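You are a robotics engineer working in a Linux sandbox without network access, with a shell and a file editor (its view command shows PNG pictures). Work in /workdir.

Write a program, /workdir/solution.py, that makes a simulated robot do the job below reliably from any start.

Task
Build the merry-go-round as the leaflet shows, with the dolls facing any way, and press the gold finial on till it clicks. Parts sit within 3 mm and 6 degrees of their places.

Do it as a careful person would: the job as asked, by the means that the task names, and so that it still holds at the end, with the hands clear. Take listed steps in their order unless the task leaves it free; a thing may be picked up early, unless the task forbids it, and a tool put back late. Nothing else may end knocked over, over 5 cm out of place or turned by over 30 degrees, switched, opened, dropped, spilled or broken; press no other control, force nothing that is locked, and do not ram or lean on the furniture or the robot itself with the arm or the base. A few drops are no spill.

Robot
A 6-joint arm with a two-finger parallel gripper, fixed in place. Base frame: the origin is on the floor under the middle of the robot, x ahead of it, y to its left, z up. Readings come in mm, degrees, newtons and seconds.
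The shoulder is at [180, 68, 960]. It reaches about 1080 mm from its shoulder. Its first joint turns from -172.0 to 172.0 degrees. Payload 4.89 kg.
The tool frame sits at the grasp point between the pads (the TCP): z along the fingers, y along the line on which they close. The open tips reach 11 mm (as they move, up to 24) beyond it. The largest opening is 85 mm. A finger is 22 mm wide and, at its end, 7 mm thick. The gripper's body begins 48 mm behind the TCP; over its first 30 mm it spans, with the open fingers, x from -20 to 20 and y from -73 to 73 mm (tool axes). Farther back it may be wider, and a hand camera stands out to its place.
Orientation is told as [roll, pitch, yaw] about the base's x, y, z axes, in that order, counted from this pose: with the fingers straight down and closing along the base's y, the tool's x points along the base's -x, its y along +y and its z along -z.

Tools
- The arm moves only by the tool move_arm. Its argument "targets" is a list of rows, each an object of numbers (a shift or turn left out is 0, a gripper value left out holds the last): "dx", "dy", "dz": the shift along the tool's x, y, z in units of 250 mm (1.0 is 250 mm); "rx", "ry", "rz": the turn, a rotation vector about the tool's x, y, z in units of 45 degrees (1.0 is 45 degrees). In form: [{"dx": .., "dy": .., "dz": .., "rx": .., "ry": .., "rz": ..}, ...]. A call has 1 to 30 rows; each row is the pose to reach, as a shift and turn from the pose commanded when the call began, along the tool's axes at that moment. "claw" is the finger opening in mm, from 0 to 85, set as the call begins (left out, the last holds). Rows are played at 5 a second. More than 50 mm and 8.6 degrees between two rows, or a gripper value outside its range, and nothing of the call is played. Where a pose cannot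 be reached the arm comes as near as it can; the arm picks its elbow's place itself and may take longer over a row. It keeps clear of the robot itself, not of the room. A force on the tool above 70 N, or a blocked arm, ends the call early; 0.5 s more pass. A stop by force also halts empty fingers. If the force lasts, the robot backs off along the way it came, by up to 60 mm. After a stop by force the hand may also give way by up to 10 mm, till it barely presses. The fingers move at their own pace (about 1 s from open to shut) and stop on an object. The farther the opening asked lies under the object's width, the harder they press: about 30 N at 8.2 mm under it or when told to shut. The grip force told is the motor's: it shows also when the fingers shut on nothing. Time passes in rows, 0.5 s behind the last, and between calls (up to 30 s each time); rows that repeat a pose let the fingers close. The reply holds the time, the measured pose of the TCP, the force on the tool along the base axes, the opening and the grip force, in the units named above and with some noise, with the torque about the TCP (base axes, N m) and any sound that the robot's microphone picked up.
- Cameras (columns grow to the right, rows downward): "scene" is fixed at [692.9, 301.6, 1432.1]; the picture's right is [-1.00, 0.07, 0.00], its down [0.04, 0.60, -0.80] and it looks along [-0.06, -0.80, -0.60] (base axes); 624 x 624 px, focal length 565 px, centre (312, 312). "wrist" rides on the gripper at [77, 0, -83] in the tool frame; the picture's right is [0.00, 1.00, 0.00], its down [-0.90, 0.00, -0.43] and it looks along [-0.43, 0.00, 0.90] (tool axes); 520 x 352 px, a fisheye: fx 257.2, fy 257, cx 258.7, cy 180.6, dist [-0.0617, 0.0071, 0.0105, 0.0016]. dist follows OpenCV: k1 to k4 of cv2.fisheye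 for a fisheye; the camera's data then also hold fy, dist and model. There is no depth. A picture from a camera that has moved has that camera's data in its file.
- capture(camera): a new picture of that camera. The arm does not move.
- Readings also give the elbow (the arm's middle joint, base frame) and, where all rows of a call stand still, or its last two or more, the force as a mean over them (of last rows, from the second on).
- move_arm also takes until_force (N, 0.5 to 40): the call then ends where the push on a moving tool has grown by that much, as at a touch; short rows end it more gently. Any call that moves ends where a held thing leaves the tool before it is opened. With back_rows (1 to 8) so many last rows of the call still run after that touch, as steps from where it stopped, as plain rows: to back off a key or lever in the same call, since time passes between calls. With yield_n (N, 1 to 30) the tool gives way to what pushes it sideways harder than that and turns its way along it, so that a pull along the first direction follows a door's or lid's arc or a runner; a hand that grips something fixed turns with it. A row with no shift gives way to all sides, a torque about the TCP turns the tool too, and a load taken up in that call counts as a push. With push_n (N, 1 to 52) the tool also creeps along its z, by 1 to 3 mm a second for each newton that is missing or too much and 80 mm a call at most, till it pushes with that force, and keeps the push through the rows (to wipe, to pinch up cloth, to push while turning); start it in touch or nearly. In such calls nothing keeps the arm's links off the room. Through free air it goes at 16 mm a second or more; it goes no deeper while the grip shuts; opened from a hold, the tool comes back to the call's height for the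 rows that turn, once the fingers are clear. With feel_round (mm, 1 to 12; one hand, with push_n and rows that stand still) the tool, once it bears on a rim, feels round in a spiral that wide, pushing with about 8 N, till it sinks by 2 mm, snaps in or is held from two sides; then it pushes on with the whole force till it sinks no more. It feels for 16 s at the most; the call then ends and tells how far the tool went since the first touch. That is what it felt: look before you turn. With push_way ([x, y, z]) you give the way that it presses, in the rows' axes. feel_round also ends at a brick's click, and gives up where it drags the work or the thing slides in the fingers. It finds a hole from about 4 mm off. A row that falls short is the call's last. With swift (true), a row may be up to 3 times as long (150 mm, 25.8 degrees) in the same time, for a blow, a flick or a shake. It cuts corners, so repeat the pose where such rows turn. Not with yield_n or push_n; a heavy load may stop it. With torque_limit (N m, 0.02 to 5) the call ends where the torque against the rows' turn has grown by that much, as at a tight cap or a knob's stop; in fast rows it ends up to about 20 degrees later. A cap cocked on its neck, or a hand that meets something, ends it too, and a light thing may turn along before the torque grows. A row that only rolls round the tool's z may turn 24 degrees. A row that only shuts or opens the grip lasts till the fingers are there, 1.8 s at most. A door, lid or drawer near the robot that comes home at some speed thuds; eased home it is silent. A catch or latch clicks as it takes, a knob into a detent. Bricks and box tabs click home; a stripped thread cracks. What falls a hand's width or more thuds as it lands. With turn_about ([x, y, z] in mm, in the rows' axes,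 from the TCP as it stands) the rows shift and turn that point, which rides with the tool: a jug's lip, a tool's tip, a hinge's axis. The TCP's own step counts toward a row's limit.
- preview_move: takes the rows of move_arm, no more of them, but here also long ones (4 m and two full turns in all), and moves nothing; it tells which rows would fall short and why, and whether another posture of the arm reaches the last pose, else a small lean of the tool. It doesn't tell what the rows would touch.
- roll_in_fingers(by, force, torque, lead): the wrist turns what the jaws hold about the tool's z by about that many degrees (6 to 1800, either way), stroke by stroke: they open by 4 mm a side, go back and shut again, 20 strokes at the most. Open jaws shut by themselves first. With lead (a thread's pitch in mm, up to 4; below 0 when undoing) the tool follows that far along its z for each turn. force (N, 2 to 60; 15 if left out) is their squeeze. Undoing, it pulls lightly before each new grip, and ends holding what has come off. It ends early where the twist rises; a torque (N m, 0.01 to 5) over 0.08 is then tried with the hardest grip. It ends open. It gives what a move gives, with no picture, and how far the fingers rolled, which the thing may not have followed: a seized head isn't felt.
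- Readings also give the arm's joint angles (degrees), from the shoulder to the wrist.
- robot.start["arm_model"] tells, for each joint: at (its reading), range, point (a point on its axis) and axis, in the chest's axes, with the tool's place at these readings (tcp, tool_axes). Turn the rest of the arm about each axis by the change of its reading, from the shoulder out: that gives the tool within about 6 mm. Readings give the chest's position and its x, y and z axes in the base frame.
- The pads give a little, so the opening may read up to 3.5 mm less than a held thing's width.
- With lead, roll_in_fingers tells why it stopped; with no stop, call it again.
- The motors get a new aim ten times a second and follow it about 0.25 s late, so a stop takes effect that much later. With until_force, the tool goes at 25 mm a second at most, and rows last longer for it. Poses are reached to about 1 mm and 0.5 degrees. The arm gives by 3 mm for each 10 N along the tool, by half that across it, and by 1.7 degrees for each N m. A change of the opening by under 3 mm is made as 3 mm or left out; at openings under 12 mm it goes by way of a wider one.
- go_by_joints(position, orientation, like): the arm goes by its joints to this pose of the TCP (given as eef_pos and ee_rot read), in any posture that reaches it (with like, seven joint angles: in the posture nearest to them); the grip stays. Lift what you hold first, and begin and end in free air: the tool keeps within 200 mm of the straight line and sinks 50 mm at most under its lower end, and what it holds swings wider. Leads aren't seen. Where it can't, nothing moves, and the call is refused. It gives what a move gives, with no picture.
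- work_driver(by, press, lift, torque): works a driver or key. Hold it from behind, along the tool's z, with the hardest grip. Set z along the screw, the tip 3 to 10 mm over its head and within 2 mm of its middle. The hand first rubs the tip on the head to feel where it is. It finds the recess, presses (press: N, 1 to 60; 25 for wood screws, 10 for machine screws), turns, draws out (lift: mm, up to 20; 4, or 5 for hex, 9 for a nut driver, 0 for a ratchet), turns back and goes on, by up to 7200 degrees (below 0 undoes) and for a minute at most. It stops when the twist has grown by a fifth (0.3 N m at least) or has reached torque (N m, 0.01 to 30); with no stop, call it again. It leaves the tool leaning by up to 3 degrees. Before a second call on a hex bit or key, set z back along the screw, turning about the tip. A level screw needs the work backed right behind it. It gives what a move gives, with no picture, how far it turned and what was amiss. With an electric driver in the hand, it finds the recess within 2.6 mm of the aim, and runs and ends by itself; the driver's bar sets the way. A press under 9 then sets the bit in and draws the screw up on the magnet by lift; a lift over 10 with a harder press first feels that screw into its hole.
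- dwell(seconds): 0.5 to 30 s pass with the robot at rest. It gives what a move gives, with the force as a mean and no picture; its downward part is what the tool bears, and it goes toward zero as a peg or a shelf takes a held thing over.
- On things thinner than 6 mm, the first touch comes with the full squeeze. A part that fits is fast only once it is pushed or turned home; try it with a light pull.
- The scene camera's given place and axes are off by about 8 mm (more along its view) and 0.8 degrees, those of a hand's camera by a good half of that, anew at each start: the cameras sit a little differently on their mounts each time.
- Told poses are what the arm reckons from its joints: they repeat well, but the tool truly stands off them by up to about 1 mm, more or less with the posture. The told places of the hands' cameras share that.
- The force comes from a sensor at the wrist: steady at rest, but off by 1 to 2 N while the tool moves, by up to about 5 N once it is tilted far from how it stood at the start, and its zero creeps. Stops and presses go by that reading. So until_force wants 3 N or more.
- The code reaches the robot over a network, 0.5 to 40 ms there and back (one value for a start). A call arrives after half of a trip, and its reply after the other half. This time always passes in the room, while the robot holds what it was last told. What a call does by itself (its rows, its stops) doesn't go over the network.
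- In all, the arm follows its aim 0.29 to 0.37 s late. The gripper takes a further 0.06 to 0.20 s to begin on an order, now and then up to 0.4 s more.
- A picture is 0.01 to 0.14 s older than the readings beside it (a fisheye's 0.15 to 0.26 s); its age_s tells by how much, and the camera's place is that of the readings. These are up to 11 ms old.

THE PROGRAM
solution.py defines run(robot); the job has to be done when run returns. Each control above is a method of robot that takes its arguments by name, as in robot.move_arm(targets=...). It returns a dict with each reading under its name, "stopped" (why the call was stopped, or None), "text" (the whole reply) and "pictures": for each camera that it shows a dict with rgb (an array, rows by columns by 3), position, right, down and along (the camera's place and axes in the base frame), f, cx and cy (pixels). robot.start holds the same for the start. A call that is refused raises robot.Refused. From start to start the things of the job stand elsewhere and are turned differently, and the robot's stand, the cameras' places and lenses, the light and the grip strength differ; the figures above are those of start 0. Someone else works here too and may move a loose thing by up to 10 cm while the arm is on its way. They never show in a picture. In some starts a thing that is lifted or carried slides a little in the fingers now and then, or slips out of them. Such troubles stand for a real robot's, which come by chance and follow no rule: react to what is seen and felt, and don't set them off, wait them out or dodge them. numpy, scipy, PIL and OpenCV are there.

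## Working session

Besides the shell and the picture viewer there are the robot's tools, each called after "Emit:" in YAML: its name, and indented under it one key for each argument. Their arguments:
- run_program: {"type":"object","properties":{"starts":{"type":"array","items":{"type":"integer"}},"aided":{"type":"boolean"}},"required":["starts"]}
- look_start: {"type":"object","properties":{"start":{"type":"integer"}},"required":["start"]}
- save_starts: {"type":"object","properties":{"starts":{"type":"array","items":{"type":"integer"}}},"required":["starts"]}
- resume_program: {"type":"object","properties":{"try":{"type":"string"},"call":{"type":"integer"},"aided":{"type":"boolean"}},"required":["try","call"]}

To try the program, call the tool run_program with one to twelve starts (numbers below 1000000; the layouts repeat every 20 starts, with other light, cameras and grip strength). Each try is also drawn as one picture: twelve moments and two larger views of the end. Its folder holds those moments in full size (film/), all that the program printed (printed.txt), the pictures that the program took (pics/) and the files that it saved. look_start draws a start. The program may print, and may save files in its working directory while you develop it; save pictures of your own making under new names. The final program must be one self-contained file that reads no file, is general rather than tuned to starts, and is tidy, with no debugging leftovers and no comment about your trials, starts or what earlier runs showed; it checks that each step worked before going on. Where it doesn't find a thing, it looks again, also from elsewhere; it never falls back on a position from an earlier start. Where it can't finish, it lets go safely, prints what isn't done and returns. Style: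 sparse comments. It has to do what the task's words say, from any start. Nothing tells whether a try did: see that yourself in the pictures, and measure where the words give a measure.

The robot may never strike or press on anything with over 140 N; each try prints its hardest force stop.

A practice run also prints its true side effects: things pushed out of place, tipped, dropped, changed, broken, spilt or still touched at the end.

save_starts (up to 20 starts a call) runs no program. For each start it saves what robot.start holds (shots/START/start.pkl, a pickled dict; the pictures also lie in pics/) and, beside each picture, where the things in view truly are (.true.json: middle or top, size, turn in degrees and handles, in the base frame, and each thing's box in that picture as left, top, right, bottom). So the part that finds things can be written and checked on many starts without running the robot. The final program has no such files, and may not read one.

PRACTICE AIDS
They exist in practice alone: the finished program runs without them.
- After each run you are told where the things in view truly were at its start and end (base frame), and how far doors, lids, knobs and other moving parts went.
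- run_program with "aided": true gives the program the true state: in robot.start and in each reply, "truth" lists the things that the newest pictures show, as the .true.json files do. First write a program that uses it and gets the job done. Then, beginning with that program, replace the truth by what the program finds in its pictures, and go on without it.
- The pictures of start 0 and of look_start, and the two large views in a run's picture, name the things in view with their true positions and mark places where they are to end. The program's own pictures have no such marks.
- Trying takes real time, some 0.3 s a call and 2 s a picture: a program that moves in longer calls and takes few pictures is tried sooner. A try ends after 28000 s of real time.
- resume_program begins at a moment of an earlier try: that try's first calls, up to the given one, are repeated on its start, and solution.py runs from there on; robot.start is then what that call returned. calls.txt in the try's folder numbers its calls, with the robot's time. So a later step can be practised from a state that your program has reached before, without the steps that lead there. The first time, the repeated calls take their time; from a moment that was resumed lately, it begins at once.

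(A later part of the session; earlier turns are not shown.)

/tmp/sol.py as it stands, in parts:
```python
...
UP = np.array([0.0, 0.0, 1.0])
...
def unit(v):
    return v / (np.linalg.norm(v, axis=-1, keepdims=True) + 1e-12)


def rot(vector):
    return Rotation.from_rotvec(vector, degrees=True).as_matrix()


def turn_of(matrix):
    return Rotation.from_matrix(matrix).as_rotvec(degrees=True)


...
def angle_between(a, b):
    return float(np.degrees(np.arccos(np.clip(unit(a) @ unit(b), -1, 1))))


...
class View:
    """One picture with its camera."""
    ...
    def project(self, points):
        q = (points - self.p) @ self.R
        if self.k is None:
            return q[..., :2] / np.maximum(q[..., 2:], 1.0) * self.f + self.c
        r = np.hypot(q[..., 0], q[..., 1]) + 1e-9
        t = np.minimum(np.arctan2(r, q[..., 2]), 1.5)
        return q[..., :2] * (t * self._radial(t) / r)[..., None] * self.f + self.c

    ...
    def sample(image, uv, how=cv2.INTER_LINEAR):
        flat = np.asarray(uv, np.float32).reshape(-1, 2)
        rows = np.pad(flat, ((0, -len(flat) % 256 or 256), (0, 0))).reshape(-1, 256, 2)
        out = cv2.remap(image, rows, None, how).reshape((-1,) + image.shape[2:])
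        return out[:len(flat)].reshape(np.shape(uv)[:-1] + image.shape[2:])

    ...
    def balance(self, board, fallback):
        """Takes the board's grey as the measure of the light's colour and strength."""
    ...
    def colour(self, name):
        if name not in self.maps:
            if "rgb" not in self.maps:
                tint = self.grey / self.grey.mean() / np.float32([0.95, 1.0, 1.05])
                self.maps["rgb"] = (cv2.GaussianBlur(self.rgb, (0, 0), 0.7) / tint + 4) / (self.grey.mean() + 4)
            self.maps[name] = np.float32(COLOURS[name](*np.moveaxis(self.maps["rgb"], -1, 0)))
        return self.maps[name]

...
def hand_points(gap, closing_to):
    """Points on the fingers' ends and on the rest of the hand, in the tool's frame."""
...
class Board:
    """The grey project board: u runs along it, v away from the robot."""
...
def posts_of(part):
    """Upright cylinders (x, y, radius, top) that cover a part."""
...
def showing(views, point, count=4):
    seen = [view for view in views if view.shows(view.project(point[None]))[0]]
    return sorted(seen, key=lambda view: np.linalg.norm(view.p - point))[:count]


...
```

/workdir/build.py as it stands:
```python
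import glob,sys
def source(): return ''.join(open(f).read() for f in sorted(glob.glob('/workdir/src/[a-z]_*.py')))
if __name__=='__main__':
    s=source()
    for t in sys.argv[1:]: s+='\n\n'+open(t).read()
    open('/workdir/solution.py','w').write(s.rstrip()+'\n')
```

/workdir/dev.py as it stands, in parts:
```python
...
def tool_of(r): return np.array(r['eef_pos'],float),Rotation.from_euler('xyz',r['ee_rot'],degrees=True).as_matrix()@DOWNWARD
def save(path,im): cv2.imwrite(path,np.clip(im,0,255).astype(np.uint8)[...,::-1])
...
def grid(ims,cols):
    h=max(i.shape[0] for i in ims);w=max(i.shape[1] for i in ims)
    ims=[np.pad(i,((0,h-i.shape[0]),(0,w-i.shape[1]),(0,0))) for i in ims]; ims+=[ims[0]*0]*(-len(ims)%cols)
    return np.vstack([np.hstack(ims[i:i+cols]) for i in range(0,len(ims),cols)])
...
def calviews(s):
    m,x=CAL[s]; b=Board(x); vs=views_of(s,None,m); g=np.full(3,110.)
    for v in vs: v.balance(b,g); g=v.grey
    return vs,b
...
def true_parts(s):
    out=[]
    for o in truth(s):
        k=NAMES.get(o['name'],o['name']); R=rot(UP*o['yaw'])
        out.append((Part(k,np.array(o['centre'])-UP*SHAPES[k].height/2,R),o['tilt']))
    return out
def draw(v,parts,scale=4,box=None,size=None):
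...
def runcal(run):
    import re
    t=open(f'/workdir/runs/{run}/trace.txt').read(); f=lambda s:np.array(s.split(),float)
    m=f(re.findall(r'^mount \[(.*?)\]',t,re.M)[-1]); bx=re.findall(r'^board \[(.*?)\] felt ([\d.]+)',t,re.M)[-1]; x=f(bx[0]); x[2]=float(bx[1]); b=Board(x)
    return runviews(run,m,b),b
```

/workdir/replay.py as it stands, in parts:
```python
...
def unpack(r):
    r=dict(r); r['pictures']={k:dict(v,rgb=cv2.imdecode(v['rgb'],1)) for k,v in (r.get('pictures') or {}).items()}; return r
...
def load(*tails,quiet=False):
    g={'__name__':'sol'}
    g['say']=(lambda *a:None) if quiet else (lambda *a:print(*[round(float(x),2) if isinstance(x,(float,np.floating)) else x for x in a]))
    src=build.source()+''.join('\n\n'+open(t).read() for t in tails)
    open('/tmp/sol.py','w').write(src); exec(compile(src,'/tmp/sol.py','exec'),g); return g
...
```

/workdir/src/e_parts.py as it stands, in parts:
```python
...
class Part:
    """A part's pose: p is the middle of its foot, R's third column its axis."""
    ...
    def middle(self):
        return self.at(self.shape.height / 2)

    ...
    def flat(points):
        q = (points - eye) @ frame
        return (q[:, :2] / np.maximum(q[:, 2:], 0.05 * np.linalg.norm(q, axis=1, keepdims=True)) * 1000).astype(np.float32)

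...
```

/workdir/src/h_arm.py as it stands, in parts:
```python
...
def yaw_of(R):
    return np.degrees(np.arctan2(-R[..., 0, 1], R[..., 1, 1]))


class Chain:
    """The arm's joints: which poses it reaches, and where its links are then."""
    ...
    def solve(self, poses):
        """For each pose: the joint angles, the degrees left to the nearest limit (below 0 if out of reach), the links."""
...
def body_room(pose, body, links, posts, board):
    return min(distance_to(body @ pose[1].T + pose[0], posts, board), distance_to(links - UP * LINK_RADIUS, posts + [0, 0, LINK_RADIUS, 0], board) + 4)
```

```bash
cd /workdir && cat runs/011_start0/trace.txt | sed -n '/===== pole/,$p' | grep -v "capture\|^old\|^new\|^picture" | grep -E "^[a-z=]|TOUCH|stopped|heard|yield|feel|push" | cut -c1-250 | head -120
```

```text
===== pole 18
one pole upright p[ 933.  -227.1  748.3] tilt0.2 yaw0.0 s0.69
lean 15.0
planned foot[-14.94  -0.    59.46] lean15.0 ay0.0 s0.69 err [ 0.05 -0.18 -0.94]
gripped foot[-15.24  -0.    59.3 ] lean14.9 ay0.0 s0.04
hover foot[-15.25  -0.08  59.42] lean15.4 ay0.1 s0.41 | loose foot[-14.77  -0.09  58.53] lean15.8 ay0.1 s0.41
deck upright p[ 666.2 -502.6  773.8] tilt0.6 yaw-119.7 s0.63
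bias [-0.22 -0.22  0.  ] off (0, 0)
foot [ 0.11  0.28 -0.67] height 28.03 below entry 13.47
  #37 t522.6 n3 {'until_force': 6} [686.7, -574.4, 836.9] [-0.1, 15.6, 70.0] F [1.3, 0.4, 1.6] g 9.9 30.0 stopped in row 3: TOUCH   
foot [ 0.08  0.38 -1.47] height 27.23
===== pole 40
one pole upright p[ 964.6 -259.   748.3] tilt0.5 yaw-0.0 s0.61
lean 45.0
planned foot[-36.36  -0.    48.51] lean45.0 ay0.0 s0.74 err [ 0.37 -0.81  0.08]
gripped foot[-35.91   0.03  49.04] lean44.2 ay-0.0 s0.34
hover foot[-36.32  -0.04  48.58] lean44.5 ay0.0 s0.29 | loose foot[-33.95  -0.02  47.04] lean43.8 ay0.0 s0.32
deck upright p[ 665.7 -501.7  773.9] tilt0.4 yaw-119.0 s0.55
bias [ 0.68 -0.84  0.  ] off (0, 1.0)
foot [-1.15  0.83 -0.38] height 28.76 below entry 12.71
  #58 t559.5 n3 {'until_force': 6} [741.8, -473.4, 836.5] [0.2, 44.5, 60.0] F [1.3, 1.6, 1.2] g 9.5 29.9 stopped in row 3: TOUCH   
foot [-1.25  0.33 -1.08] height 28.06
===== pole 61
one pole upright p[ 996.4 -290.8  748.3] tilt0.4 yaw-0.0 s0.59
lean 45.0
planned foot[-36.36  -0.    48.51] lean45.0 ay0.0 s0.75 err [-0.08  0.85  0.  ]
gripped foot[-35.75   0.01  49.06] lean45.3 ay-0.0 s0.23
hover foot[-35.33   0.    49.51] lean44.8 ay0.0 s0.38 | loose foot[-35.28  -0.    49.53] lean44.8 ay0.0 s0.38
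deck upright p[ 665.  -501.8  774. ] tilt0.4 yaw-117.5 s0.64
bias [0.39 0.23 0.  ] off (1.0, 0)
  #75 t588.4 n13 {'until_force': 4} [642.4, -419.2, 847.4] [0.1, 44.8, 90.3] F [3.2, 0.0, -0.3] g 9.9 29.9 stopped in row 8: TOUCH   
foot [0.06 0.27 9.2 ] height 39.04 below entry 2.54
  #76 t589.7 n8 {'until_force': 6} [642.4, -419.1, 846.4] [-0.3, 45.3, 90.0] F [3.6, 0.2, -0.3] g 9.9 29.5 stopped in row 4: TOUCH   
foot [ 0.36 -0.15  8.29] height 38.12
===== pole 79
one pole upright p[ 900.4 -194.5  748.3] tilt0.2 yaw0.0 s0.59
one pole upright p[ 900.7 -195.1  748.3] tilt0.4 yaw0.0 s0.58
lean 45.0
planned foot[-36.36  -0.    48.51] lean45.0 ay0.0 s0.66 err [-0.4   0.15  1.81]
gripped foot[-34.53   0.01  50.37] lean43.7 ay0.0 s0.33
hover foot[-35.98   0.03  48.83] lean45.2 ay-0.1 s0.23 | loose foot[-35.57   0.03  48.02] lean45.3 ay-0.1 s0.23
deck upright p[ 665.4 -503.   773.4] tilt0.3 yaw-116.9 s0.70
bias [-1.17  1.77  0.  ] off (0, 0)
  #97 t632.9 n13 {'until_force': 4} [584.0, -525.2, 847.7] [-0.9, 44.8, 169.3] F [3.5, -0.7, -1.4] g 9.5 29.5 stopped in row 7: TOUCH   
foot [-0.36  0.45  9.28] height 39.36 below entry 2.25
  #98 t650.8 n3 {'push_n': 8, 'feel_round': 3, 'push_way': [-0.7095664563646532, 0.0011114969111549488, 0.7046376434570646]} [582.3, -522.8, 837.0] [-0.5, 45.3, 171.2] F [3.4, -0.7, 8.1] g 9.5 29.8  MF[2.59, -0.33, 6.69] ['the tool went since the fir
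felt [-1.56  2.73 -1.34] height 28.74
  #99 t652.1 n3 {'until_force': 6} [582.3, -522.7, 837.4] [-0.9, 45.1, 170.0] F [3.8, -0.1, 1.1] g 9.5 29.5 stopped in row 3: TOUCH   
foot [-1.74  3.01 -0.97] height 29.11
deck upright p[ 665.4 -502.5  774.1] tilt0.2 yaw-117.7 s0.78
===== canopy 109
one canopy upright p[ 511.7 -682.1  748.3] tilt0.2 yaw-15.0 s0.87
one canopy upright p[ 511.2 -682.6  748.3] tilt0.2 yaw-15.0 s0.88
lean -0.0
planned foot[-2.   -0.   61.82] lean-0.0 ay0.0 s0.91 err [ 0.04  0.78 -0.74]
gripped foot[-1.56  0.07 61.2 ] lean-0.3 ay-0.2 s0.84
hover foot[-1.61  0.14 60.93] lean-0.4 ay-0.1 s0.68 | loose foot[-1.48  0.15 60.61] lean-0.3 ay-0.1 s0.69
bias [0.52 0.54 0.  ] off (0, 0)
foot [ 0.12 -0.06 47.04] height 162.04 below entry 15.96
  #126 t712.3 n8 {'until_force': 10, 'yield_n': 2.5} [667.3, -501.5, 936.6] [-0.3, -0.3, -139.7] F [0.2, 1.0, -0.5] g 31.5 29.8    
slid [ 0.22 -0.36 12.34] height 127.34
foot [ 0.22 -0.16 -9.06] height 105.94
===== collar 130
one collar upright p[ 379.2 -742.2  748.1] tilt0.3 yaw0.0 s0.70
lean 0.0
planned foot[-3.5   0.   26.05] lean0.0 ay0.0 s0.69 err [-0.48 -0.12  1.78]
gripped foot[-2.39 -0.06 26.54] lean-0.1 ay-0.0 s0.74
hover foot[-2.7   0.11 26.94] lean-1.3 ay0.0 s0.60 | loose foot[-1.46 -0.01 26.09] lean-10.2 ay0.2 s0.65
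bias [-0.48  0.68  0.  ] off (1.0, 0)
foot [ 0.7   0.02 -0.02] height 164.98 below entry 13.02
  #144 t744.0 n6 {'until_force': 6} [664.5, -499.2, 931.6] [-0.3, -1.2, -57.7] F [0.4, 1.4, 1.4] g 27.4 24.3 stopped in row 6: TOUCH   
foot [ 0.72  0.28 -8.61] height 156.39
===== finial 149
one finial lying p[ 330.7 -680.8  761.6] tilt86.6 yaw-6.4 s0.79
lean 72.0
planned foot[-12.94   0.    18.64] lean72.0 ay0.0 s0.76 err [ 1.23 -1.73 -0.93]
gripped foot[-12.79  -0.02  17.73] lean72.1 ay0.0 s0.67
hover foot[-12.95   0.04  18.76] lean72.6 ay-0.0 s0.65 | loose foot[-13.62   0.04  19.34] lean73.1 ay-0.0 s0.65
bias [ 0.2  -0.72  0.  ] off (0, 0)
  #163 t773.8 n13 {'until_force': 4} [667.4, -489.3, 939.8] [-1.0, 72.5, 81.3] F [3.9, 2.0, -2.1] g 25.8 29.4 stopped in row 9: TOUCH   
foot [ 0.07 -0.92 -2.53] height 173.47 below entry 4.53
finial touch 163
  #165 t776.8 n11 {'until_force': 8} [667.3, -489.2, 935.4] [-1.8, 73.0, 80.6] F [4.2, 1.8, -0.1] g 25.8 29.4 stopped in row 11: TOUCH   
height 169.19
  #166 t779.4 n11 {'until_force': 14} [667.4, -489.1, 934.3] [-1.0, 73.0, 81.1] F [4.1, 1.7, -1.2] g 25.8 29.9 stopped in row 10: TOUCH  ['heard: snap'] 
height 168.09
  #167 t782.4 n11 {'until_force': 20} [667.5, -488.8, 933.0] [-1.8, 73.0, 80.6] F [1.3, 2.3, -1.2] g 25.8 29.3 stopped in row 11: TOUCH   
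height 166.79
height 165.37
held foot[-9.13 -0.02 15.5 ] lean72.4 ay0.0 s0.66
```

View /workdir/runs/011_start0/film.png

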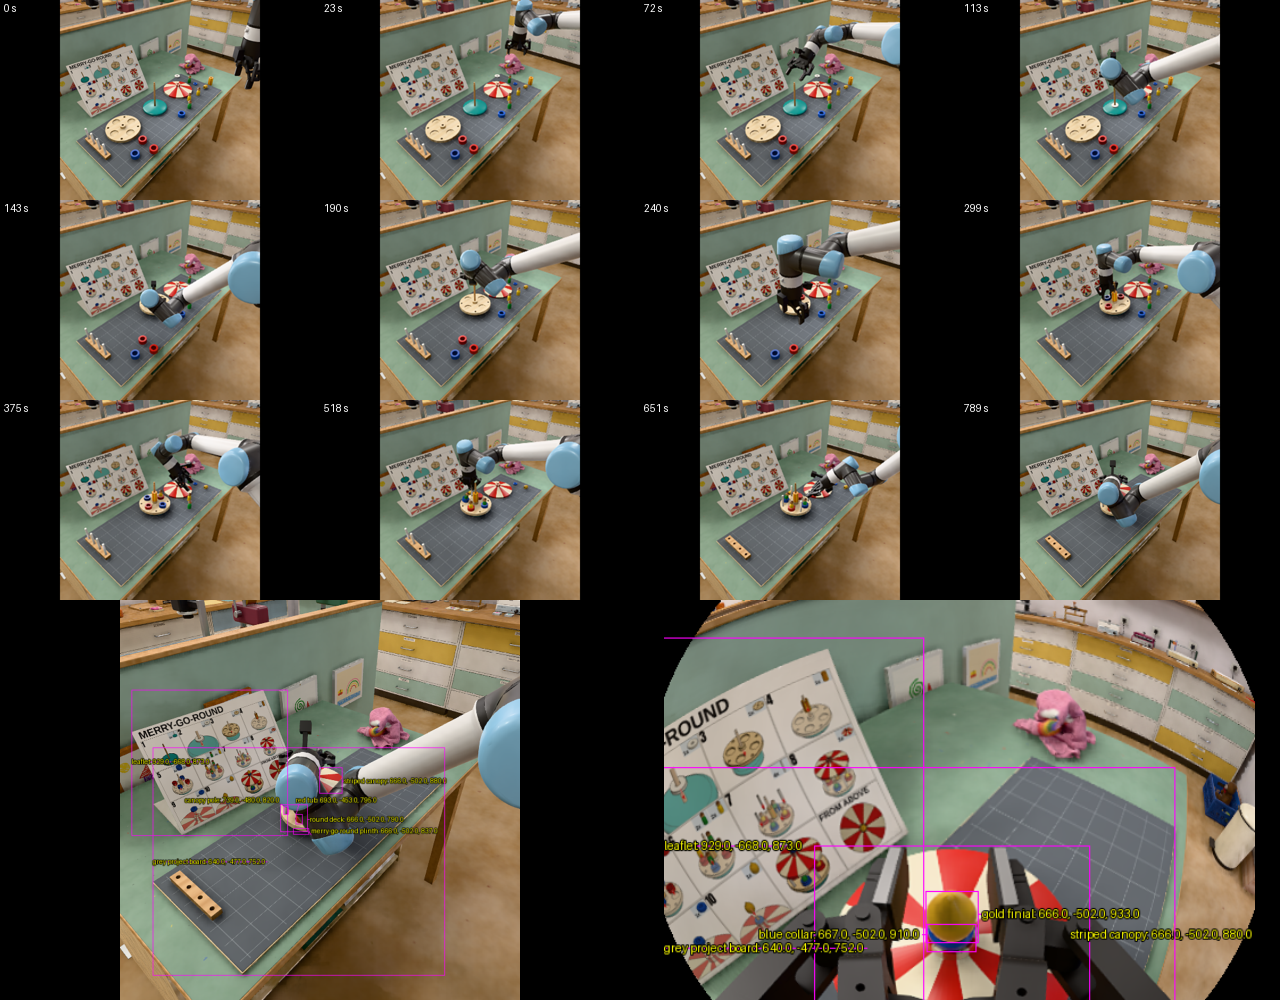

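```bash
cd /workdir
sed -n '1,/===== pole/p' runs/011_start0/trace.txt | cut -c1-220; sed -n '/===== finial/,$p' runs/011_start0/trace.txt | cut -c1-200 | tail -22; python3 - <<'E'
import pickle
L=pickle.load(open('/workdir/runs/011_start0/replies.pkl','rb'))
print(L[166][2]['text']); print(L[166][2].keys())
E
```

```text
===== green doll 0
  #1 t454.1 n29 {'claw': 85} [465.9, -502.8, 860.6] [-0.6, 45.2, -121.7] F [-1.0, -0.5, 0.9] g 85.1 0.2  MF[-0.73, -0.65, 0.94]  
  #2 capture
old green doll upright p[ 469.7 -494.9  749.1] tilt0.4 yaw-0.0 s0.74 
new green doll upright p[ 470.8 -494.8  748.4] tilt0.0 yaw-0.0 s0.30 
one green doll upright p[ 470.8 -494.8  748.4] tilt0.0 yaw-0.0 s0.30
  #3 t458.9 n4 {'claw': 40} [466.6, -502.0, 848.3] [-0.4, 44.7, -124.0] F [-0.7, -0.7, 1.1] g 40.3 0.1  MF[-0.61, -0.72, 0.74]  
lean 45.0
  #4 t462.2 n13 {'until_force': 8} [465.8, -502.1, 788.0] [-0.4, 44.7, -124.0] F [-0.7, -0.5, 0.9] g 40.3 0.1    
  #5 t464.3 n1 {'claw': 13.0} [465.8, -502.2, 788.1] [-0.4, 44.7, -124.0] F [-0.5, -0.5, 0.6] g 22.4 29.2  MF[-0.68, -0.53, 0.93]  
  #6 t465.1 n1  [465.8, -502.2, 788.1] [-0.4, 44.7, -124.0] F [-0.7, -0.6, 1.1] g 22.4 29.8  MF[-0.69, -0.45, 0.92]  
planned foot[-20.44  -0.    33.29] lean45.0 ay0.0 s0.30 err [0.06 0.22 1.75]
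  #7 capture
gripped foot[-20.64   0.06  33.37] lean45.1 ay0.3 s0.31
  #8 t466.7 n4  [465.7, -501.9, 817.7] [-0.3, 44.7, -124.0] F [-0.8, -0.7, 0.6] g 22.4 29.5    
  #9 t467.9 n2  [466.5, -501.8, 853.7] [-0.4, 44.7, -124.0] F [-0.5, -0.5, 0.4] g 22.4 28.9    
  #10 t470.1 n8  [620.8, -477.6, 859.2] [-0.1, 44.6, -160.3] F [1.7, -0.9, -0.5] g 22.4 29.1  MF[2.02, -1.26, -0.18]  
  #11 capture
picture pose - reading [-1.12 -0.15 -0.21]
hover foot[-20.72   0.    33.03] lean44.9 ay0.0 s0.03 | loose foot[-20.7    0.    33.14] lean44.8 ay0.0 s0.03
deck upright p[ 665.7 -503.2  773.8] tilt0.7 yaw-122.9 s0.65
  #12 t471.6 n1  [611.4, -475.9, 854.2] [0.0, 44.7, -160.3] F [1.6, -0.9, -0.5] g 22.4 29.7    
  #13 t472.9 n3  [611.4, -475.9, 849.1] [-0.1, 44.6, -160.3] F [1.6, -1.1, -0.2] g 22.4 29.4    
bias [ 0.5  -0.07  0.  ] off (0, 0)
  #14 t474.7 n10 {'until_force': 4} [611.0, -476.1, 844.2] [-0.1, 44.7, -160.3] F [1.5, -0.8, 1.2] g 22.4 29.6 stopped in row 6: TOUCH   
foot [ 0.16 -0.25 10.96] height 57.81 below entry -0.07
  #15 t478.1 n3 {'push_n': 8, 'feel_round': 3, 'push_way': [-0.7063329810588854, -6.0253853466048967e-05, 0.7078797328910763]} [610.7, -475.4, 829.8] [0.5, 45.0, -159.8] F [2.3, -0.8, 2.3] g 22.4 29.7 stopped in row 3: i
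felt [ 0.14  0.27 -3.39] height 43.46
  #16 t479.1 n1 {'claw': 29.0} [610.5, -475.3, 829.6] [0.6, 45.1, -159.7] F [1.7, -0.7, 2.9] g 28.9 0.0  MF[1.74, -0.52, 2.85]  
  #17 t480.0 n1  [610.4, -475.4, 829.6] [0.6, 45.1, -159.7] F [1.9, -0.7, 2.9] g 28.9 0.2  MF[1.65, -0.63, 2.99]  
  #18 t481.6 n5  [610.8, -475.3, 889.5] [0.5, 45.0, -159.8] F [1.9, -0.8, 0.1] g 28.9 0.1    
===== pole 18
hover foot[-12.95   0.04  18.76] lean72.6 ay-0.0 s0.65 | loose foot[-13.62   0.04  19.34] lean73.1 ay-0.0 s0.65
  #161 t770.3 n1  [667.3, -489.2, 953.0] [-1.1, 72.5, 81.3] F [3.8, 2.4, -1.8] g 25.8 29.8    
  #162 t771.5 n3  [667.5, -489.1, 948.1] [-1.1, 72.5, 81.3] F [3.9, 2.1, -1.8] g 25.8 29.9    
bias [ 0.2  -0.72  0.  ] off (0, 0)
  #163 t773.8 n13 {'until_force': 4} [667.4, -489.3, 939.8] [-1.0, 72.5, 81.3] F [3.9, 2.0, -2.1] g 25.8 29.4 stopped in row 9: TOUCH   
foot [ 0.07 -0.92 -2.53] height 173.47 below entry 4.53
finial touch 163
  #164 capture
  #165 t776.8 n11 {'until_force': 8} [667.3, -489.2, 935.4] [-1.8, 73.0, 80.6] F [4.2, 1.8, -0.1] g 25.8 29.4 stopped in row 11: TOUCH   
height 169.19
  #166 t779.4 n11 {'until_force': 14} [667.4, -489.1, 934.3] [-1.0, 73.0, 81.1] F [4.1, 1.7, -1.2] g 25.8 29.9 stopped in row 10: TOUCH  ['heard: snap'] 
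height 168.09
  #167 t782.4 n11 {'until_force': 20} [667.5, -488.8, 933.0] [-1.8, 73.0, 80.6] F [1.3, 2.3, -1.2] g 25.8 29.3 stopped in row 11: TOUCH   
height 166.79
  #168 t785.2 n11 {'until_force': 28} [667.6, -488.6, 931.5] [-1.8, 73.3, 80.4] F [2.8, 1.3, 17.7] g 25.8 29.5    
height 165.37
  #169 capture
held foot[-9.13 -0.02 15.5 ] lean72.4 ay0.0 s0.66
  #170 t787.0 n1 {'claw': 36.0} [667.6, -488.8, 930.7] [-1.8, 73.3, 80.4] F [3.9, 2.5, -1.7] g 36.1 0.0  MF[4.06, 2.4, -1.3]  
  #171 t787.8 n1  [667.6, -488.8, 930.8] [-1.8, 73.3, 80.4] F [4.0, 2.7, -1.9] g 36.1 0.1  MF[3.91, 2.53, -1.7]  
  #172 t788.9 n2  [668.7, -489.7, 973.1] [0.3, 72.6, 82.7] F [4.0, 2.3, -1.7] g 36.1 0.1    
  #173 capture
time: 779.4
eef_pos: [667.4, -489.1, 934.3]
ee_rot: [-1.0, 73.0, 81.1]
contact_force: [4.1, 1.7, -1.2]
torque: [-0.49, 0.19, -0.47]
finger_gap: 25.8
gripper_force: 29.9
joint angles: [-33.3, 54.7, 0.0, 81.4, 190.6, 149.7, -148.1]
elbow: [353.9, -184.9, 1205.9]
joints allow a turn about the tool's z of: [320.0, -20.0]
chest position: [-0.0, 0.2, 960.0]
chest axes: [[1.0, 0.0, 0.0], [0.0, 1.0, 0.0], [0.0, 0.0, 1.0]]
heard: snap
stopped in row 10: the force on the tool changed by as much as was asked; the commanded pose now lies on the row's line, as far along as the tool got
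dict_keys(['stopped', 'text', 'time', 'eef_pos', 'ee_rot', 'contact_force', 'torque', 'finger_gap', 'gripper_force', 'joint angles', 'elbow', "joints allow a turn about the tool's z of", 'chest position', 'chest axes', 'heard', 'stopped in row 10', 'truth', 'pictures'])
```

```bash
cd /workdir && cat > /tmp/t.py <<'E'
from dev import *
L=pickle.load(open('/workdir/runs/011_start0/replies.pkl','rb'))
for n in (0,2,7,11,20,24):
    r=L[n][2]
    print(n,L[n][0],[(o['name'][:9],o['centre'],o['yaw']) for o in r.get('truth') or [] if o['name'] in('round deck','merry-go-round plinth')])
S=pickle.load(open('state.pkl','rb')); st=L[0][2]
ch=Chain(S['start']); b=Board(S['x'])
built=[Part(**p) for p in S['built']]
posts=np.vstack([posts_of(p) for p in built])
print([(p.kind,p.p.round(0).tolist()) for p in built])
p0,R0=tool_of(st)
fingers,body=hand_points(85,29); cloud=np.vstack([fingers,body])
for t in L[1][1]['targets'][:22]:
    p=p0+R0@(np.array([t['dx'],t['dy'],t['dz']])*250); R=R0@rot(np.array([t['rx'],t['ry'],t['rz']])*45)
    q,sp,li=ch.solve([(p,R)])
    print(p.round(0),round(yaw_of(R)),R[:,2].round(2),round(body_room((p,R),cloud,li[0],posts,b),1),q.round(0),sp.round(0))
E
./py /tmp/t.py
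```

```text
0 start [('round dec', [672.0, -511.0, 790.0], -130.0)]
2 capture [('round dec', [666.0, -502.0, 790.0], -123.0)]
7 capture [('round dec', [666.0, -502.0, 790.0], -123.0)]
11 capture [('round dec', [666.0, -502.0, 790.0], -123.0)]
20 move_arm [('round dec', [667.0, -502.0, 790.0], -120.0)]
24 move_arm [('round dec', [667.0, -502.0, 790.0], -120.0)]
[('plinth', [671.0, -510.0, 748.0]), ('ring', [671.0, -509.0, 765.0]), ('deck', [671.0, -511.0, 774.0]), ('column', [671.0, -509.0, 806.0]), ('red tub', [630.0, -548.0, 783.0]), ('red tub', [711.0, -470.0, 781.0]), ('blue tub', [710.0, -548.0, 783.0]), ('blue tub', [629.0, -474.0, 784.0]), ('yellow doll', [634.0, -553.0, 785.0]), ('yellow doll', [708.0, -468.0, 784.0]), ('green doll', [714.0, -547.0, 784.0])]
[ 681. -531.  911.] 10 [-0.22 -0.04 -0.98] 10.0 [[-47.  56.  40.  89. 101. -56.]] [30.]
[ 648. -515.  928.] 10 [-0.18 -0.03 -0.98] 29.8 [[-48.  47.  53.  95.  99. -58.]] [43.]
[ 615. -499.  946.] 10 [-0.13 -0.02 -0.99] 44.7 [[-50.  40.  64. 100.  97. -60.]] [54.]
[ 581. -482.  963.] 10 [-0.09 -0.02 -1.  ] 70.7 [[-52.  33.  72. 103.  95. -62.]] [62.]
[ 548. -466.  981.] 10 [-0.04 -0.01 -1.  ] 208.7 [[-54.  27.  80. 106.  92. -64.]] [68.]
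[ 515. -450.  998.] 10 [ 0.  0. -1.] 226.6 [[-57.  21.  86. 107.  90. -67.]] [70.]
[ 515. -450.  998.] 10 [ 0.  0. -1.] 226.6 [[-57.  21.  86. 107.  90. -67.]] [70.]
[ 512. -453.  991.] 3 [ 0.02  0.04 -1.  ] 217.3 [[-58.  21.  86. 107.  88. -61.]] [68.]
[ 509. -456.  984.] -4 [ 0.04  0.07 -1.  ] 207.9 [[-59.  22.  86. 106.  86. -56.]] [66.]
[ 507. -459.  976.] -10 [ 0.06  0.11 -0.99] 198.5 [[-60.  23.  86. 106.  84. -50.]] [64.]
[ 504. -461.  969.] -17 [ 0.08  0.14 -0.99] 189.1 [[-61.  24.  86. 105.  82. -44.]] [62.]
[ 502. -464.  962.] -24 [ 0.11  0.18 -0.98] 179.9 [[-62.  24.  86. 104.  80. -39.]] [60.]
[ 499. -467.  954.] -31 [ 0.13  0.21 -0.97] 171.0 [[-63.  25.  86. 103.  78. -33.]] [58.]
[ 496. -470.  947.] -39 [ 0.15  0.25 -0.96] 161.6 [[-65.  26.  86. 102.  76. -27.]] [56.]
[ 494. -472.  940.] -46 [ 0.17  0.28 -0.95] 152.5 [[-66.  27.  85. 101.  74. -22.]] [54.]
[ 491. -475.  932.] -54 [ 0.19  0.31 -0.93] 143.7 [[-66.  28.  85. 100.  73. -16.]] [53.]
[ 489. -478.  925.] -61 [ 0.21  0.35 -0.91] 135.4 [[-67.  29.  84.  99.  71. -11.]] [51.]
[ 486. -481.  918.] -69 [ 0.23  0.38 -0.9 ] 127.5 [[-68.  31.  84.  98.  69.  -5.]] [49.]
[ 483. -484.  910.] -77 [ 0.25  0.41 -0.88] 120.2 [[-69.  32.  83.  96.  68.  -0.]] [48.]
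[ 481. -486.  903.] -84 [ 0.26  0.44 -0.86] 113.4 [[-70.  33.  83.  95.  67.   5.]] [47.]
[ 478. -489.  896.] -91 [ 0.28  0.47 -0.84] 107.4 [[-71.  35.  82.  93.  65.  11.]] [45.]
[ 476. -492.  888.] -98 [ 0.3   0.5  -0.81] 101.9 [[-72.  36.  81.  92.  64.  16.]] [44.]
```

```bash
cd /workdir && sed -n '/===== canopy/,/===== collar/p' runs/011_start0/trace.txt | cut -c1-170 | grep "#" | sed -n '3,6p;14,20p'; sed -n '/===== column/,/===== red/p' runs/010_start0/trace.txt | cut -c1-120 | grep "#" | head -16; cat > /tmp/t.py <<'E'
from dev import *
V,b=runcal('010_start0')
ks=[k for k in V if 65<k<88]; print(ks)
col=Part('column',np.array([273.,-746,740]),rot(UP*-176))
ims=[]
for k in ks[:3]:
    v=V[k]; uv=v.project(col.middle[None])[0]; ims.append(draw(v,[],box=np.r_[uv-70,uv+70],size=420))
save('v/a.png',grid(ims,3))
E
./py /tmp/t.py
```

```text
  #112 t686.8 n21 {'claw': 85} [510.5, -681.3, 851.7] [0.2, 0.2, -11.3] F [0.2, 1.1, 0.8] g 85.1 0.0  MF[0.05, 1.13, 0.7]  
  #113 capture
  #114 t694.0 n23 {'claw': 48} [513.6, -681.6, 838.3] [-0.3, -0.2, -156.9] F [0.2, 0.6, 0.7] g 47.9 0.1  MF[0.04, 0.79, 0.68]  
  #115 t696.2 n8 {'until_force': 8} [513.9, -681.8, 808.3] [-0.3, -0.2, -156.9] F [0.2, 0.9, 0.8] g 47.9 0.1    
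  #123 t705.5 n1  [667.8, -500.5, 995.1] [-0.3, -0.3, -139.7] F [0.1, 1.0, -0.6] g 31.5 29.3    
  #124 t706.8 n3  [667.6, -500.6, 990.0] [-0.3, -0.3, -139.7] F [0.1, 1.1, -0.8] g 31.5 29.8    
  #125 t710.0 n13 {'until_force': 4} [667.2, -501.2, 971.3] [-0.3, -0.3, -139.7] F [0.4, 0.9, -0.5] g 31.5 29.8    
  #126 t712.3 n8 {'until_force': 10, 'yield_n': 2.5} [667.3, -501.5, 936.6] [-0.3, -0.3, -139.7] F [0.2, 1.0, -0.5] g 31.5 29.8    
  #127 t715.5 n13 {'until_force': 6} [667.3, -501.3, 915.2] [-0.3, -0.3, -139.7] F [0.0, 1.2, 4.2] g 31.5 29.3    
  #128 t717.4 n1 {'claw': 37.0} [667.3, -501.4, 915.2] [-0.3, -0.3, -139.7] F [0.3, 0.7, 0.6] g 37.2 0.1  MF[0.28, 0.65, 0.69]  
  #129 t718.3 n1  [667.3, -501.4, 915.2] [-0.3, -0.3, -139.7] F [0.2, 0.4, 0.7] g 37.2 0.1  MF[0.25, 0.62, 0.65]  
  #66 t156.1 n30 {'claw': 85} [377.2, -678.2, 883.6] [41.5, -4.5, -140.9] F [4.0, 0.1, -1.6] g 85.1 0.2    
  #67 t159.1 n12 {'claw': 85} [268.4, -743.3, 851.4] [0.0, 45.3, 139.6] F [3.9, -0.2, -1.3] g 85.1 0.2    
  #68 capture
  #69 t167.5 n30 {'claw': 85} [274.0, -741.9, 851.4] [-35.2, 10.8, -9.7] F [2.1, 0.7, -0.9] g 85.1 0.0    
  #70 t170.0 n9 {'claw': 85} [275.3, -742.4, 851.8] [0.6, 44.4, 51.0] F [1.1, 1.5, -1.0] g 85.1 0.1    
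  #71 capture
  #72 t172.6 n2 {'claw': 48} [275.3, -742.7, 839.8] [0.5, 44.4, 49.8] F [1.5, 1.4, -0.4] g 48.3 0.0    
  #73 t176.1 n14 {'until_force': 8} [275.3, -742.7, 777.8] [0.5, 44.4, 49.8] F [1.0, 1.7, -0.3] g 48.3 0.1    
  #74 t178.0 n1 {'claw': 21.0} [275.3, -742.6, 777.7] [0.5, 44.4, 49.8] F [1.0, 1.6, -0.2] g 28.9 26.3  MF[1.02, 1.65, -
  #75 t178.8 n1  [275.3, -742.6, 777.7] [0.5, 44.4, 49.8] F [0.9, 1.5, -0.2] g 28.9 26.5  MF[1.02, 1.68, -0.32]  
  #76 capture
  #77 t180.3 n4  [275.1, -742.7, 807.9] [0.5, 44.4, 49.8] F [1.1, 1.7, -1.1] g 28.9 26.0    
  #78 t183.8 n13  [671.5, -505.6, 976.9] [0.4, 44.9, 85.2] F [3.2, 1.2, -2.1] g 28.9 26.0    
  #79 capture
  #80 t184.7 n1  [671.6, -505.6, 972.5] [0.5, 44.9, 85.2] F [3.0, 1.2, -1.6] g 28.9 25.8    
  #81 t186.0 n3  [671.4, -505.7, 967.5] [0.5, 44.9, 85.2] F [3.3, 0.9, -1.5] g 28.9 25.7    
[68, 71, 76, 79]
```

View /workdir/v/a.png

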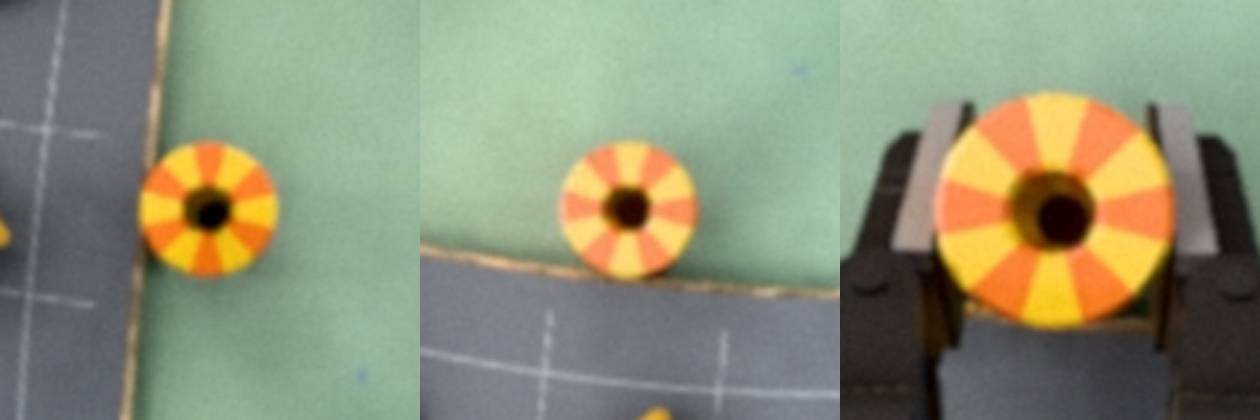

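```bash
cd /workdir
cat > /tmp/t.py <<'E'
from dev import *
L=pickle.load(open('/workdir/runs/010_start0/replies.pkl','rb'))
st=L[0][2]; last=st
for n,(nm,k,r) in enumerate(L[:130]):
    if nm not in('capture','start'): last=r; lk=k; continue
    pic=r['pictures']['wrist']; p,R=tool_of(last)
    Rc=np.array([pic[a] for a in('right','down','along')]).T
    c=R.T@(np.array(pic['position'])-p); Rr=R.T@Rc
    if n==0: c0,R0=c,Rr
    print(n,c.round(2),turn_of(Rr@R0.T).round(2),'lean',round(angle_between(R[:,2],-UP)),'gap',last['finger_gap'],'rows',len(lk['targets']) if n else 0,pic.get('age_s'))
E
./py /tmp/t.py
```

```text
0 [ 77.1    0.36 -82.4 ] [ 0. -0.  0.] lean 0 gap 85.1 rows 0 0.227
3 [ 77.25  -0.1  -82.73] [ 0.08 -0.17 -0.05] lean 10 gap 85.1 rows 13 0.202
5 [ 76.83  -0.4  -82.79] [-0.11 -0.19 -0.11] lean 30 gap 85.1 rows 14 0.231
7 [ 77.44   0.03 -82.7 ] [ 0.   -0.16 -0.07] lean 0 gap 85.1 rows 14 0.202
9 [ 77.47   0.37 -82.42] [ 0.11 -0.09 -0.04] lean 15 gap 85.1 rows 5 0.219
11 [ 76.32   0.42 -82.84] [-0.11  0.06 -0.05] lean 30 gap 85.1 rows 14 0.224
13 [ 77.13   0.19 -82.58] [ 0.02 -0.09  0.02] lean 10 gap 85.1 rows 14 0.229
15 [ 77.37  -0.33 -82.95] [-0.01 -0.18 -0.03] lean 15 gap 85.1 rows 9 0.228
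23 [ 77.43   0.35 -82.6 ] [ 0.01 -0.08 -0.01] lean 0 gap 85.1 rows 7 0.223
25 [ 76.08   0.28 -82.87] [-0.15  0.01 -0.1 ] lean 54 gap 85.1 rows 15 0.204
27 [ 76.5   -0.5  -82.64] [-0.18 -0.16 -0.12] lean 54 gap 85.1 rows 29 0.227
29 [ 76.29   0.68 -82.95] [-0.16  0.07 -0.06] lean 54 gap 85.1 rows 30 0.23
34 [ 76.43   0.64 -82.67] [-0.21 -0.02 -0.06] lean 54 gap 39.1 rows 1 0.208
38 [ 76.3    0.06 -83.04] [-0.22 -0.05 -0.14] lean 54 gap 39.1 rows 11 0.198
48 [ 76.26   0.17 -83.21] [-0.22  0.02 -0.15] lean 50 gap 85.1 rows 8 0.2
53 [ 76.23   0.21 -82.93] [-0.27  0.03 -0.12] lean 50 gap 29.6 rows 1 0.229
57 [ 76.23   0.08 -83.24] [-0.22 -0.01 -0.13] lean 50 gap 29.6 rows 7 0.229
68 [ 76.05  -0.17 -83.23] [-0.18 -0.04 -0.19] lean 45 gap 85.1 rows 12 0.205
71 [ 76.52   0.17 -82.81] [-0.18  0.   -0.06] lean 44 gap 85.1 rows 9 0.209
76 [ 76.25   0.71 -82.93] [-0.18  0.01 -0.04] lean 44 gap 28.9 rows 1 0.202
79 [ 76.32   0.05 -82.91] [-0.26  0.   -0.09] lean 45 gap 28.9 rows 13 0.208
90 [ 77.21  -0.42 -82.86] [-0.   -0.23 -0.07] lean 0 gap 85.1 rows 26 0.216
95 [ 77.52  -0.13 -82.7 ] [ 0.01 -0.15 -0.03] lean 0 gap 39.5 rows 1 0.206
100 [ 77.35  -0.54 -82.74] [-0.01 -0.17 -0.03] lean 0 gap 39.5 rows 6 0.227
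110 [ 76.69   0.42 -82.67] [-0.05  0.01 -0.01] lean 0 gap 85.1 rows 6 0.209
115 [ 76.82   0.75 -82.47] [-0.04  0.01 -0.03] lean 0 gap 39.1 rows 1 0.226
119 [ 76.9    0.54 -82.57] [ 0.01 -0.01  0.04] lean 0 gap 39.1 rows 8 0.202
127 [ 77.41   0.35 -82.4 ] [-0.02 -0.14 -0.05] lean 0 gap 85.1 rows 13 0.22
```

```bash
cd /workdir
grep capture runs/011_start0/trace.txt | tr -d '\n'; cat > /tmp/t.py <<'E'
from dev import *
S=pickle.load(open('state.pkl','rb'))
L=pickle.load(open('/workdir/runs/011_start0/replies.pkl','rb'))
import replay
ims=[replay.unpack(L[k][2])['pictures']['wrist']['rgb'] for k in [n for n,l in enumerate(L) if l[0]=='capture']]
ks=[n for n,l in enumerate(L) if l[0]=='capture']
sel=[0,2,3,4,5,8]
print([ks[i] for i in sel])
save('v/a.png',grid([cv2.resize(ims[i][40:,80:440],None,fx=1.3,fy=1.3,interpolation=cv2.INTER_CUBIC) for i in sel],3))
E
./py /tmp/t.py
```

```text
  #2 capture  #7 capture  #11 capture  #23 capture  #28 capture  #33 capture  #44 capture  #49 capture  #54 capture  #63 capture  #68 capture  #72 capture  #82 capture  #84 capture  #89 capture  #94 capture  #104 capture  #106 capture  #109 capture  #111 capture  #113 capture  #118 capture  #122 capture  #132 capture  #137 capture  #140 capture  #149 capture  #151 capture  #156 capture  #160 capture  #164 capture  #169 capture  #173 capture[2, 11, 23, 28, 33, 54]
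```

View /workdir/v/a.png

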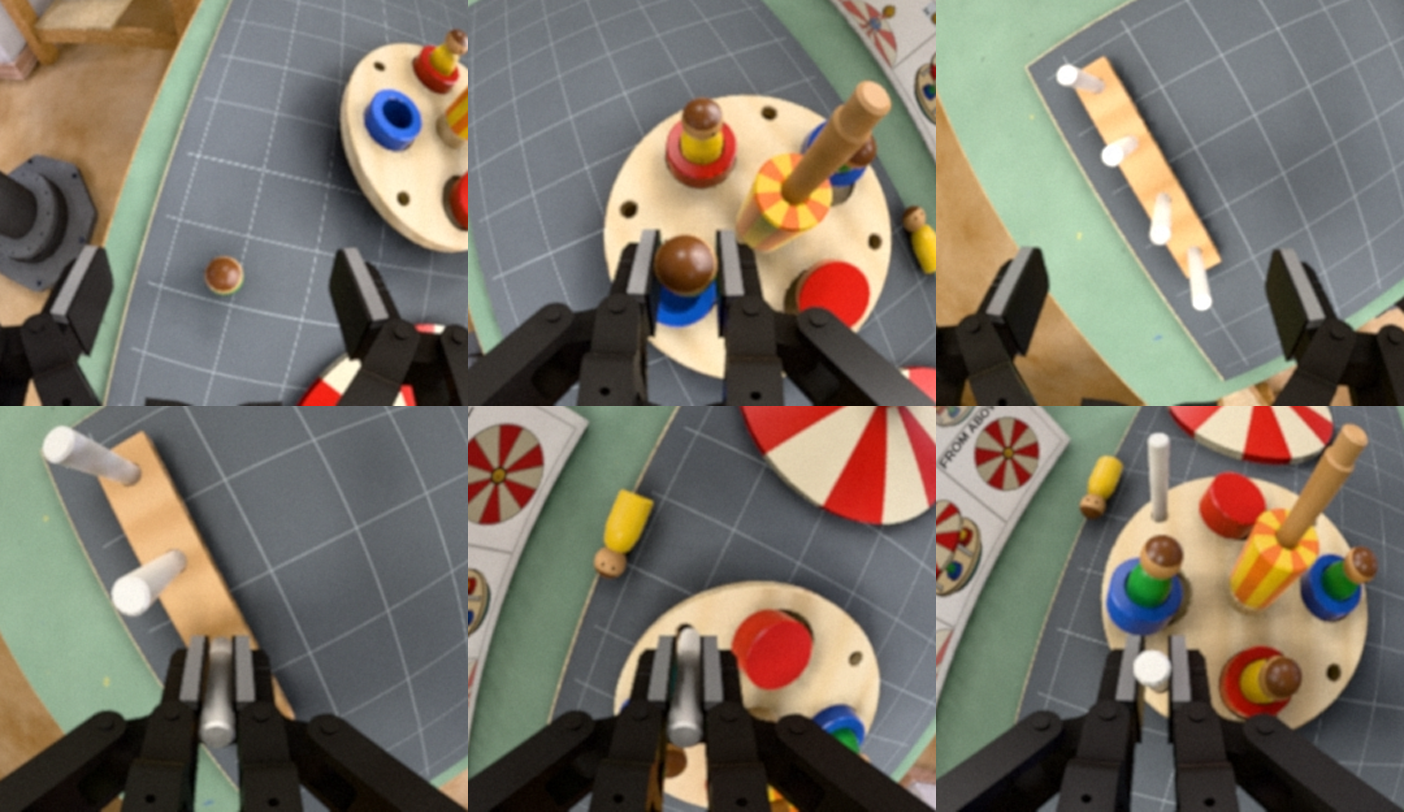

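```bash
cd /workdir
cat > /tmp/t.py <<'E'
from dev import *
import replay
S=pickle.load(open('state.pkl','rb')); b=Board(S['x'])
L=pickle.load(open('/workdir/runs/011_start0/replies.pkl','rb'))
def V(k):
    v=View(replay.unpack(L[k][2])['pictures']['wrist'],S['mount']); v.balance(b,S['grey']); v.colour('red'); return v
def at(v,x,y): 
    m=v.maps['rgb'][int(y/1.3+40),int(x/1.3+80)]; return m.round(2).tolist(),'g/r %.2f b/r %.2f'%(m[1]/m[0],m[2]/m[0])
v=V(11)
for n,x,y in (('hair',685-468,265),('hair edge',662-468,270),('hair2',700-468,110),('skin',703-468,131),('yellow',700-468,150),('deck',640-468,260),('deck shade',770-468,290),('red',835-468,295),('axle',840-468,135),('orange',775-468,175)): print(n,*at(v,x,y))
v=V(33)
for n,x,y in (('skin',610-468,562-406),('hair',602-468,572-406),('yellow',630-468,515-406)): print(n,*at(v,x,y))
for s in (0,3,8,14):
    vs,bb=calviews(s)
    for p,t in true_parts(s):
        if p.kind=='green doll':
            w=showing(vs,p.middle)[0]; w.colour('red')
            out=[]
            for pt in (p.at(55),p.at(44)+unit((w.p-p.p)*[1,1,0])*9.5):
                m=w.sample(w.maps['rgb'],w.project(pt[None]))[0]; out+=['r %.2f g/r %.2f b/r %.2f'%(m[0],m[1]/m[0],m[2]/m[0])]
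            print(s,out)
E
./py /tmp/t.py
```

```text
hair [1.0299999713897705, 0.6100000143051147, 0.27000001072883606] g/r 0.59 b/r 0.26
hair edge [0.6100000143051147, 0.33000001311302185, 0.10000000149011612] g/r 0.54 b/r 0.17
hair2 [1.2899999618530273, 0.9599999785423279, 0.7599999904632568] g/r 0.75 b/r 0.59
skin [1.0499999523162842, 0.7099999785423279, 0.3700000047683716] g/r 0.68 b/r 0.35
yellow [1.4700000286102295, 1.159999966621399, 0.11999999731779099] g/r 0.79 b/r 0.08
deck [1.340000033378601, 1.2999999523162842, 1.2899999618530273] g/r 0.97 b/r 0.97
deck shade [1.8600000143051147, 1.6699999570846558, 1.3899999856948853] g/r 0.90 b/r 0.75
red [1.899999976158142, 0.3199999928474426, 0.20000000298023224] g/r 0.17 b/r 0.11
axle [1.1399999856948853, 0.8299999833106995, 0.46000000834465027] g/r 0.73 b/r 0.40
orange [2.049999952316284, 1.1299999952316284, 0.6200000047683716] g/r 0.55 b/r 0.30
skin [1.6299999952316284, 1.2300000190734863, 0.800000011920929] g/r 0.75 b/r 0.49
hair [1.1799999475479126, 0.8399999737739563, 0.5] g/r 0.71 b/r 0.42
yellow [1.9299999475479126, 1.559999942779541, 0.27000001072883606] g/r 0.81 b/r 0.14
0 ['r 1.26 g/r 0.71 b/r 0.53', 'r 0.96 g/r 0.89 b/r 0.54']
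0 ['r 1.05 g/r 0.62 b/r 0.35', 'r 0.82 g/r 1.15 b/r 0.55']
3 ['r 1.29 g/r 0.73 b/r 0.58', 'r 1.02 g/r 0.86 b/r 0.48']
3 ['r 1.03 g/r 0.60 b/r 0.31', 'r 1.14 g/r 0.86 b/r 0.46']
8 ['r 1.41 g/r 0.52 b/r 0.22', 'r 1.96 g/r 0.80 b/r 0.40']
8 ['r 1.40 g/r 0.57 b/r 0.21', 'r 0.19 g/r 5.47 b/r 1.54']
14 ['r 1.08 g/r 0.66 b/r 0.45', 'r 0.99 g/r 0.71 b/r 0.27']
14 ['r 1.10 g/r 0.58 b/r 0.27', 'r 1.33 g/r 0.86 b/r 0.44']
```

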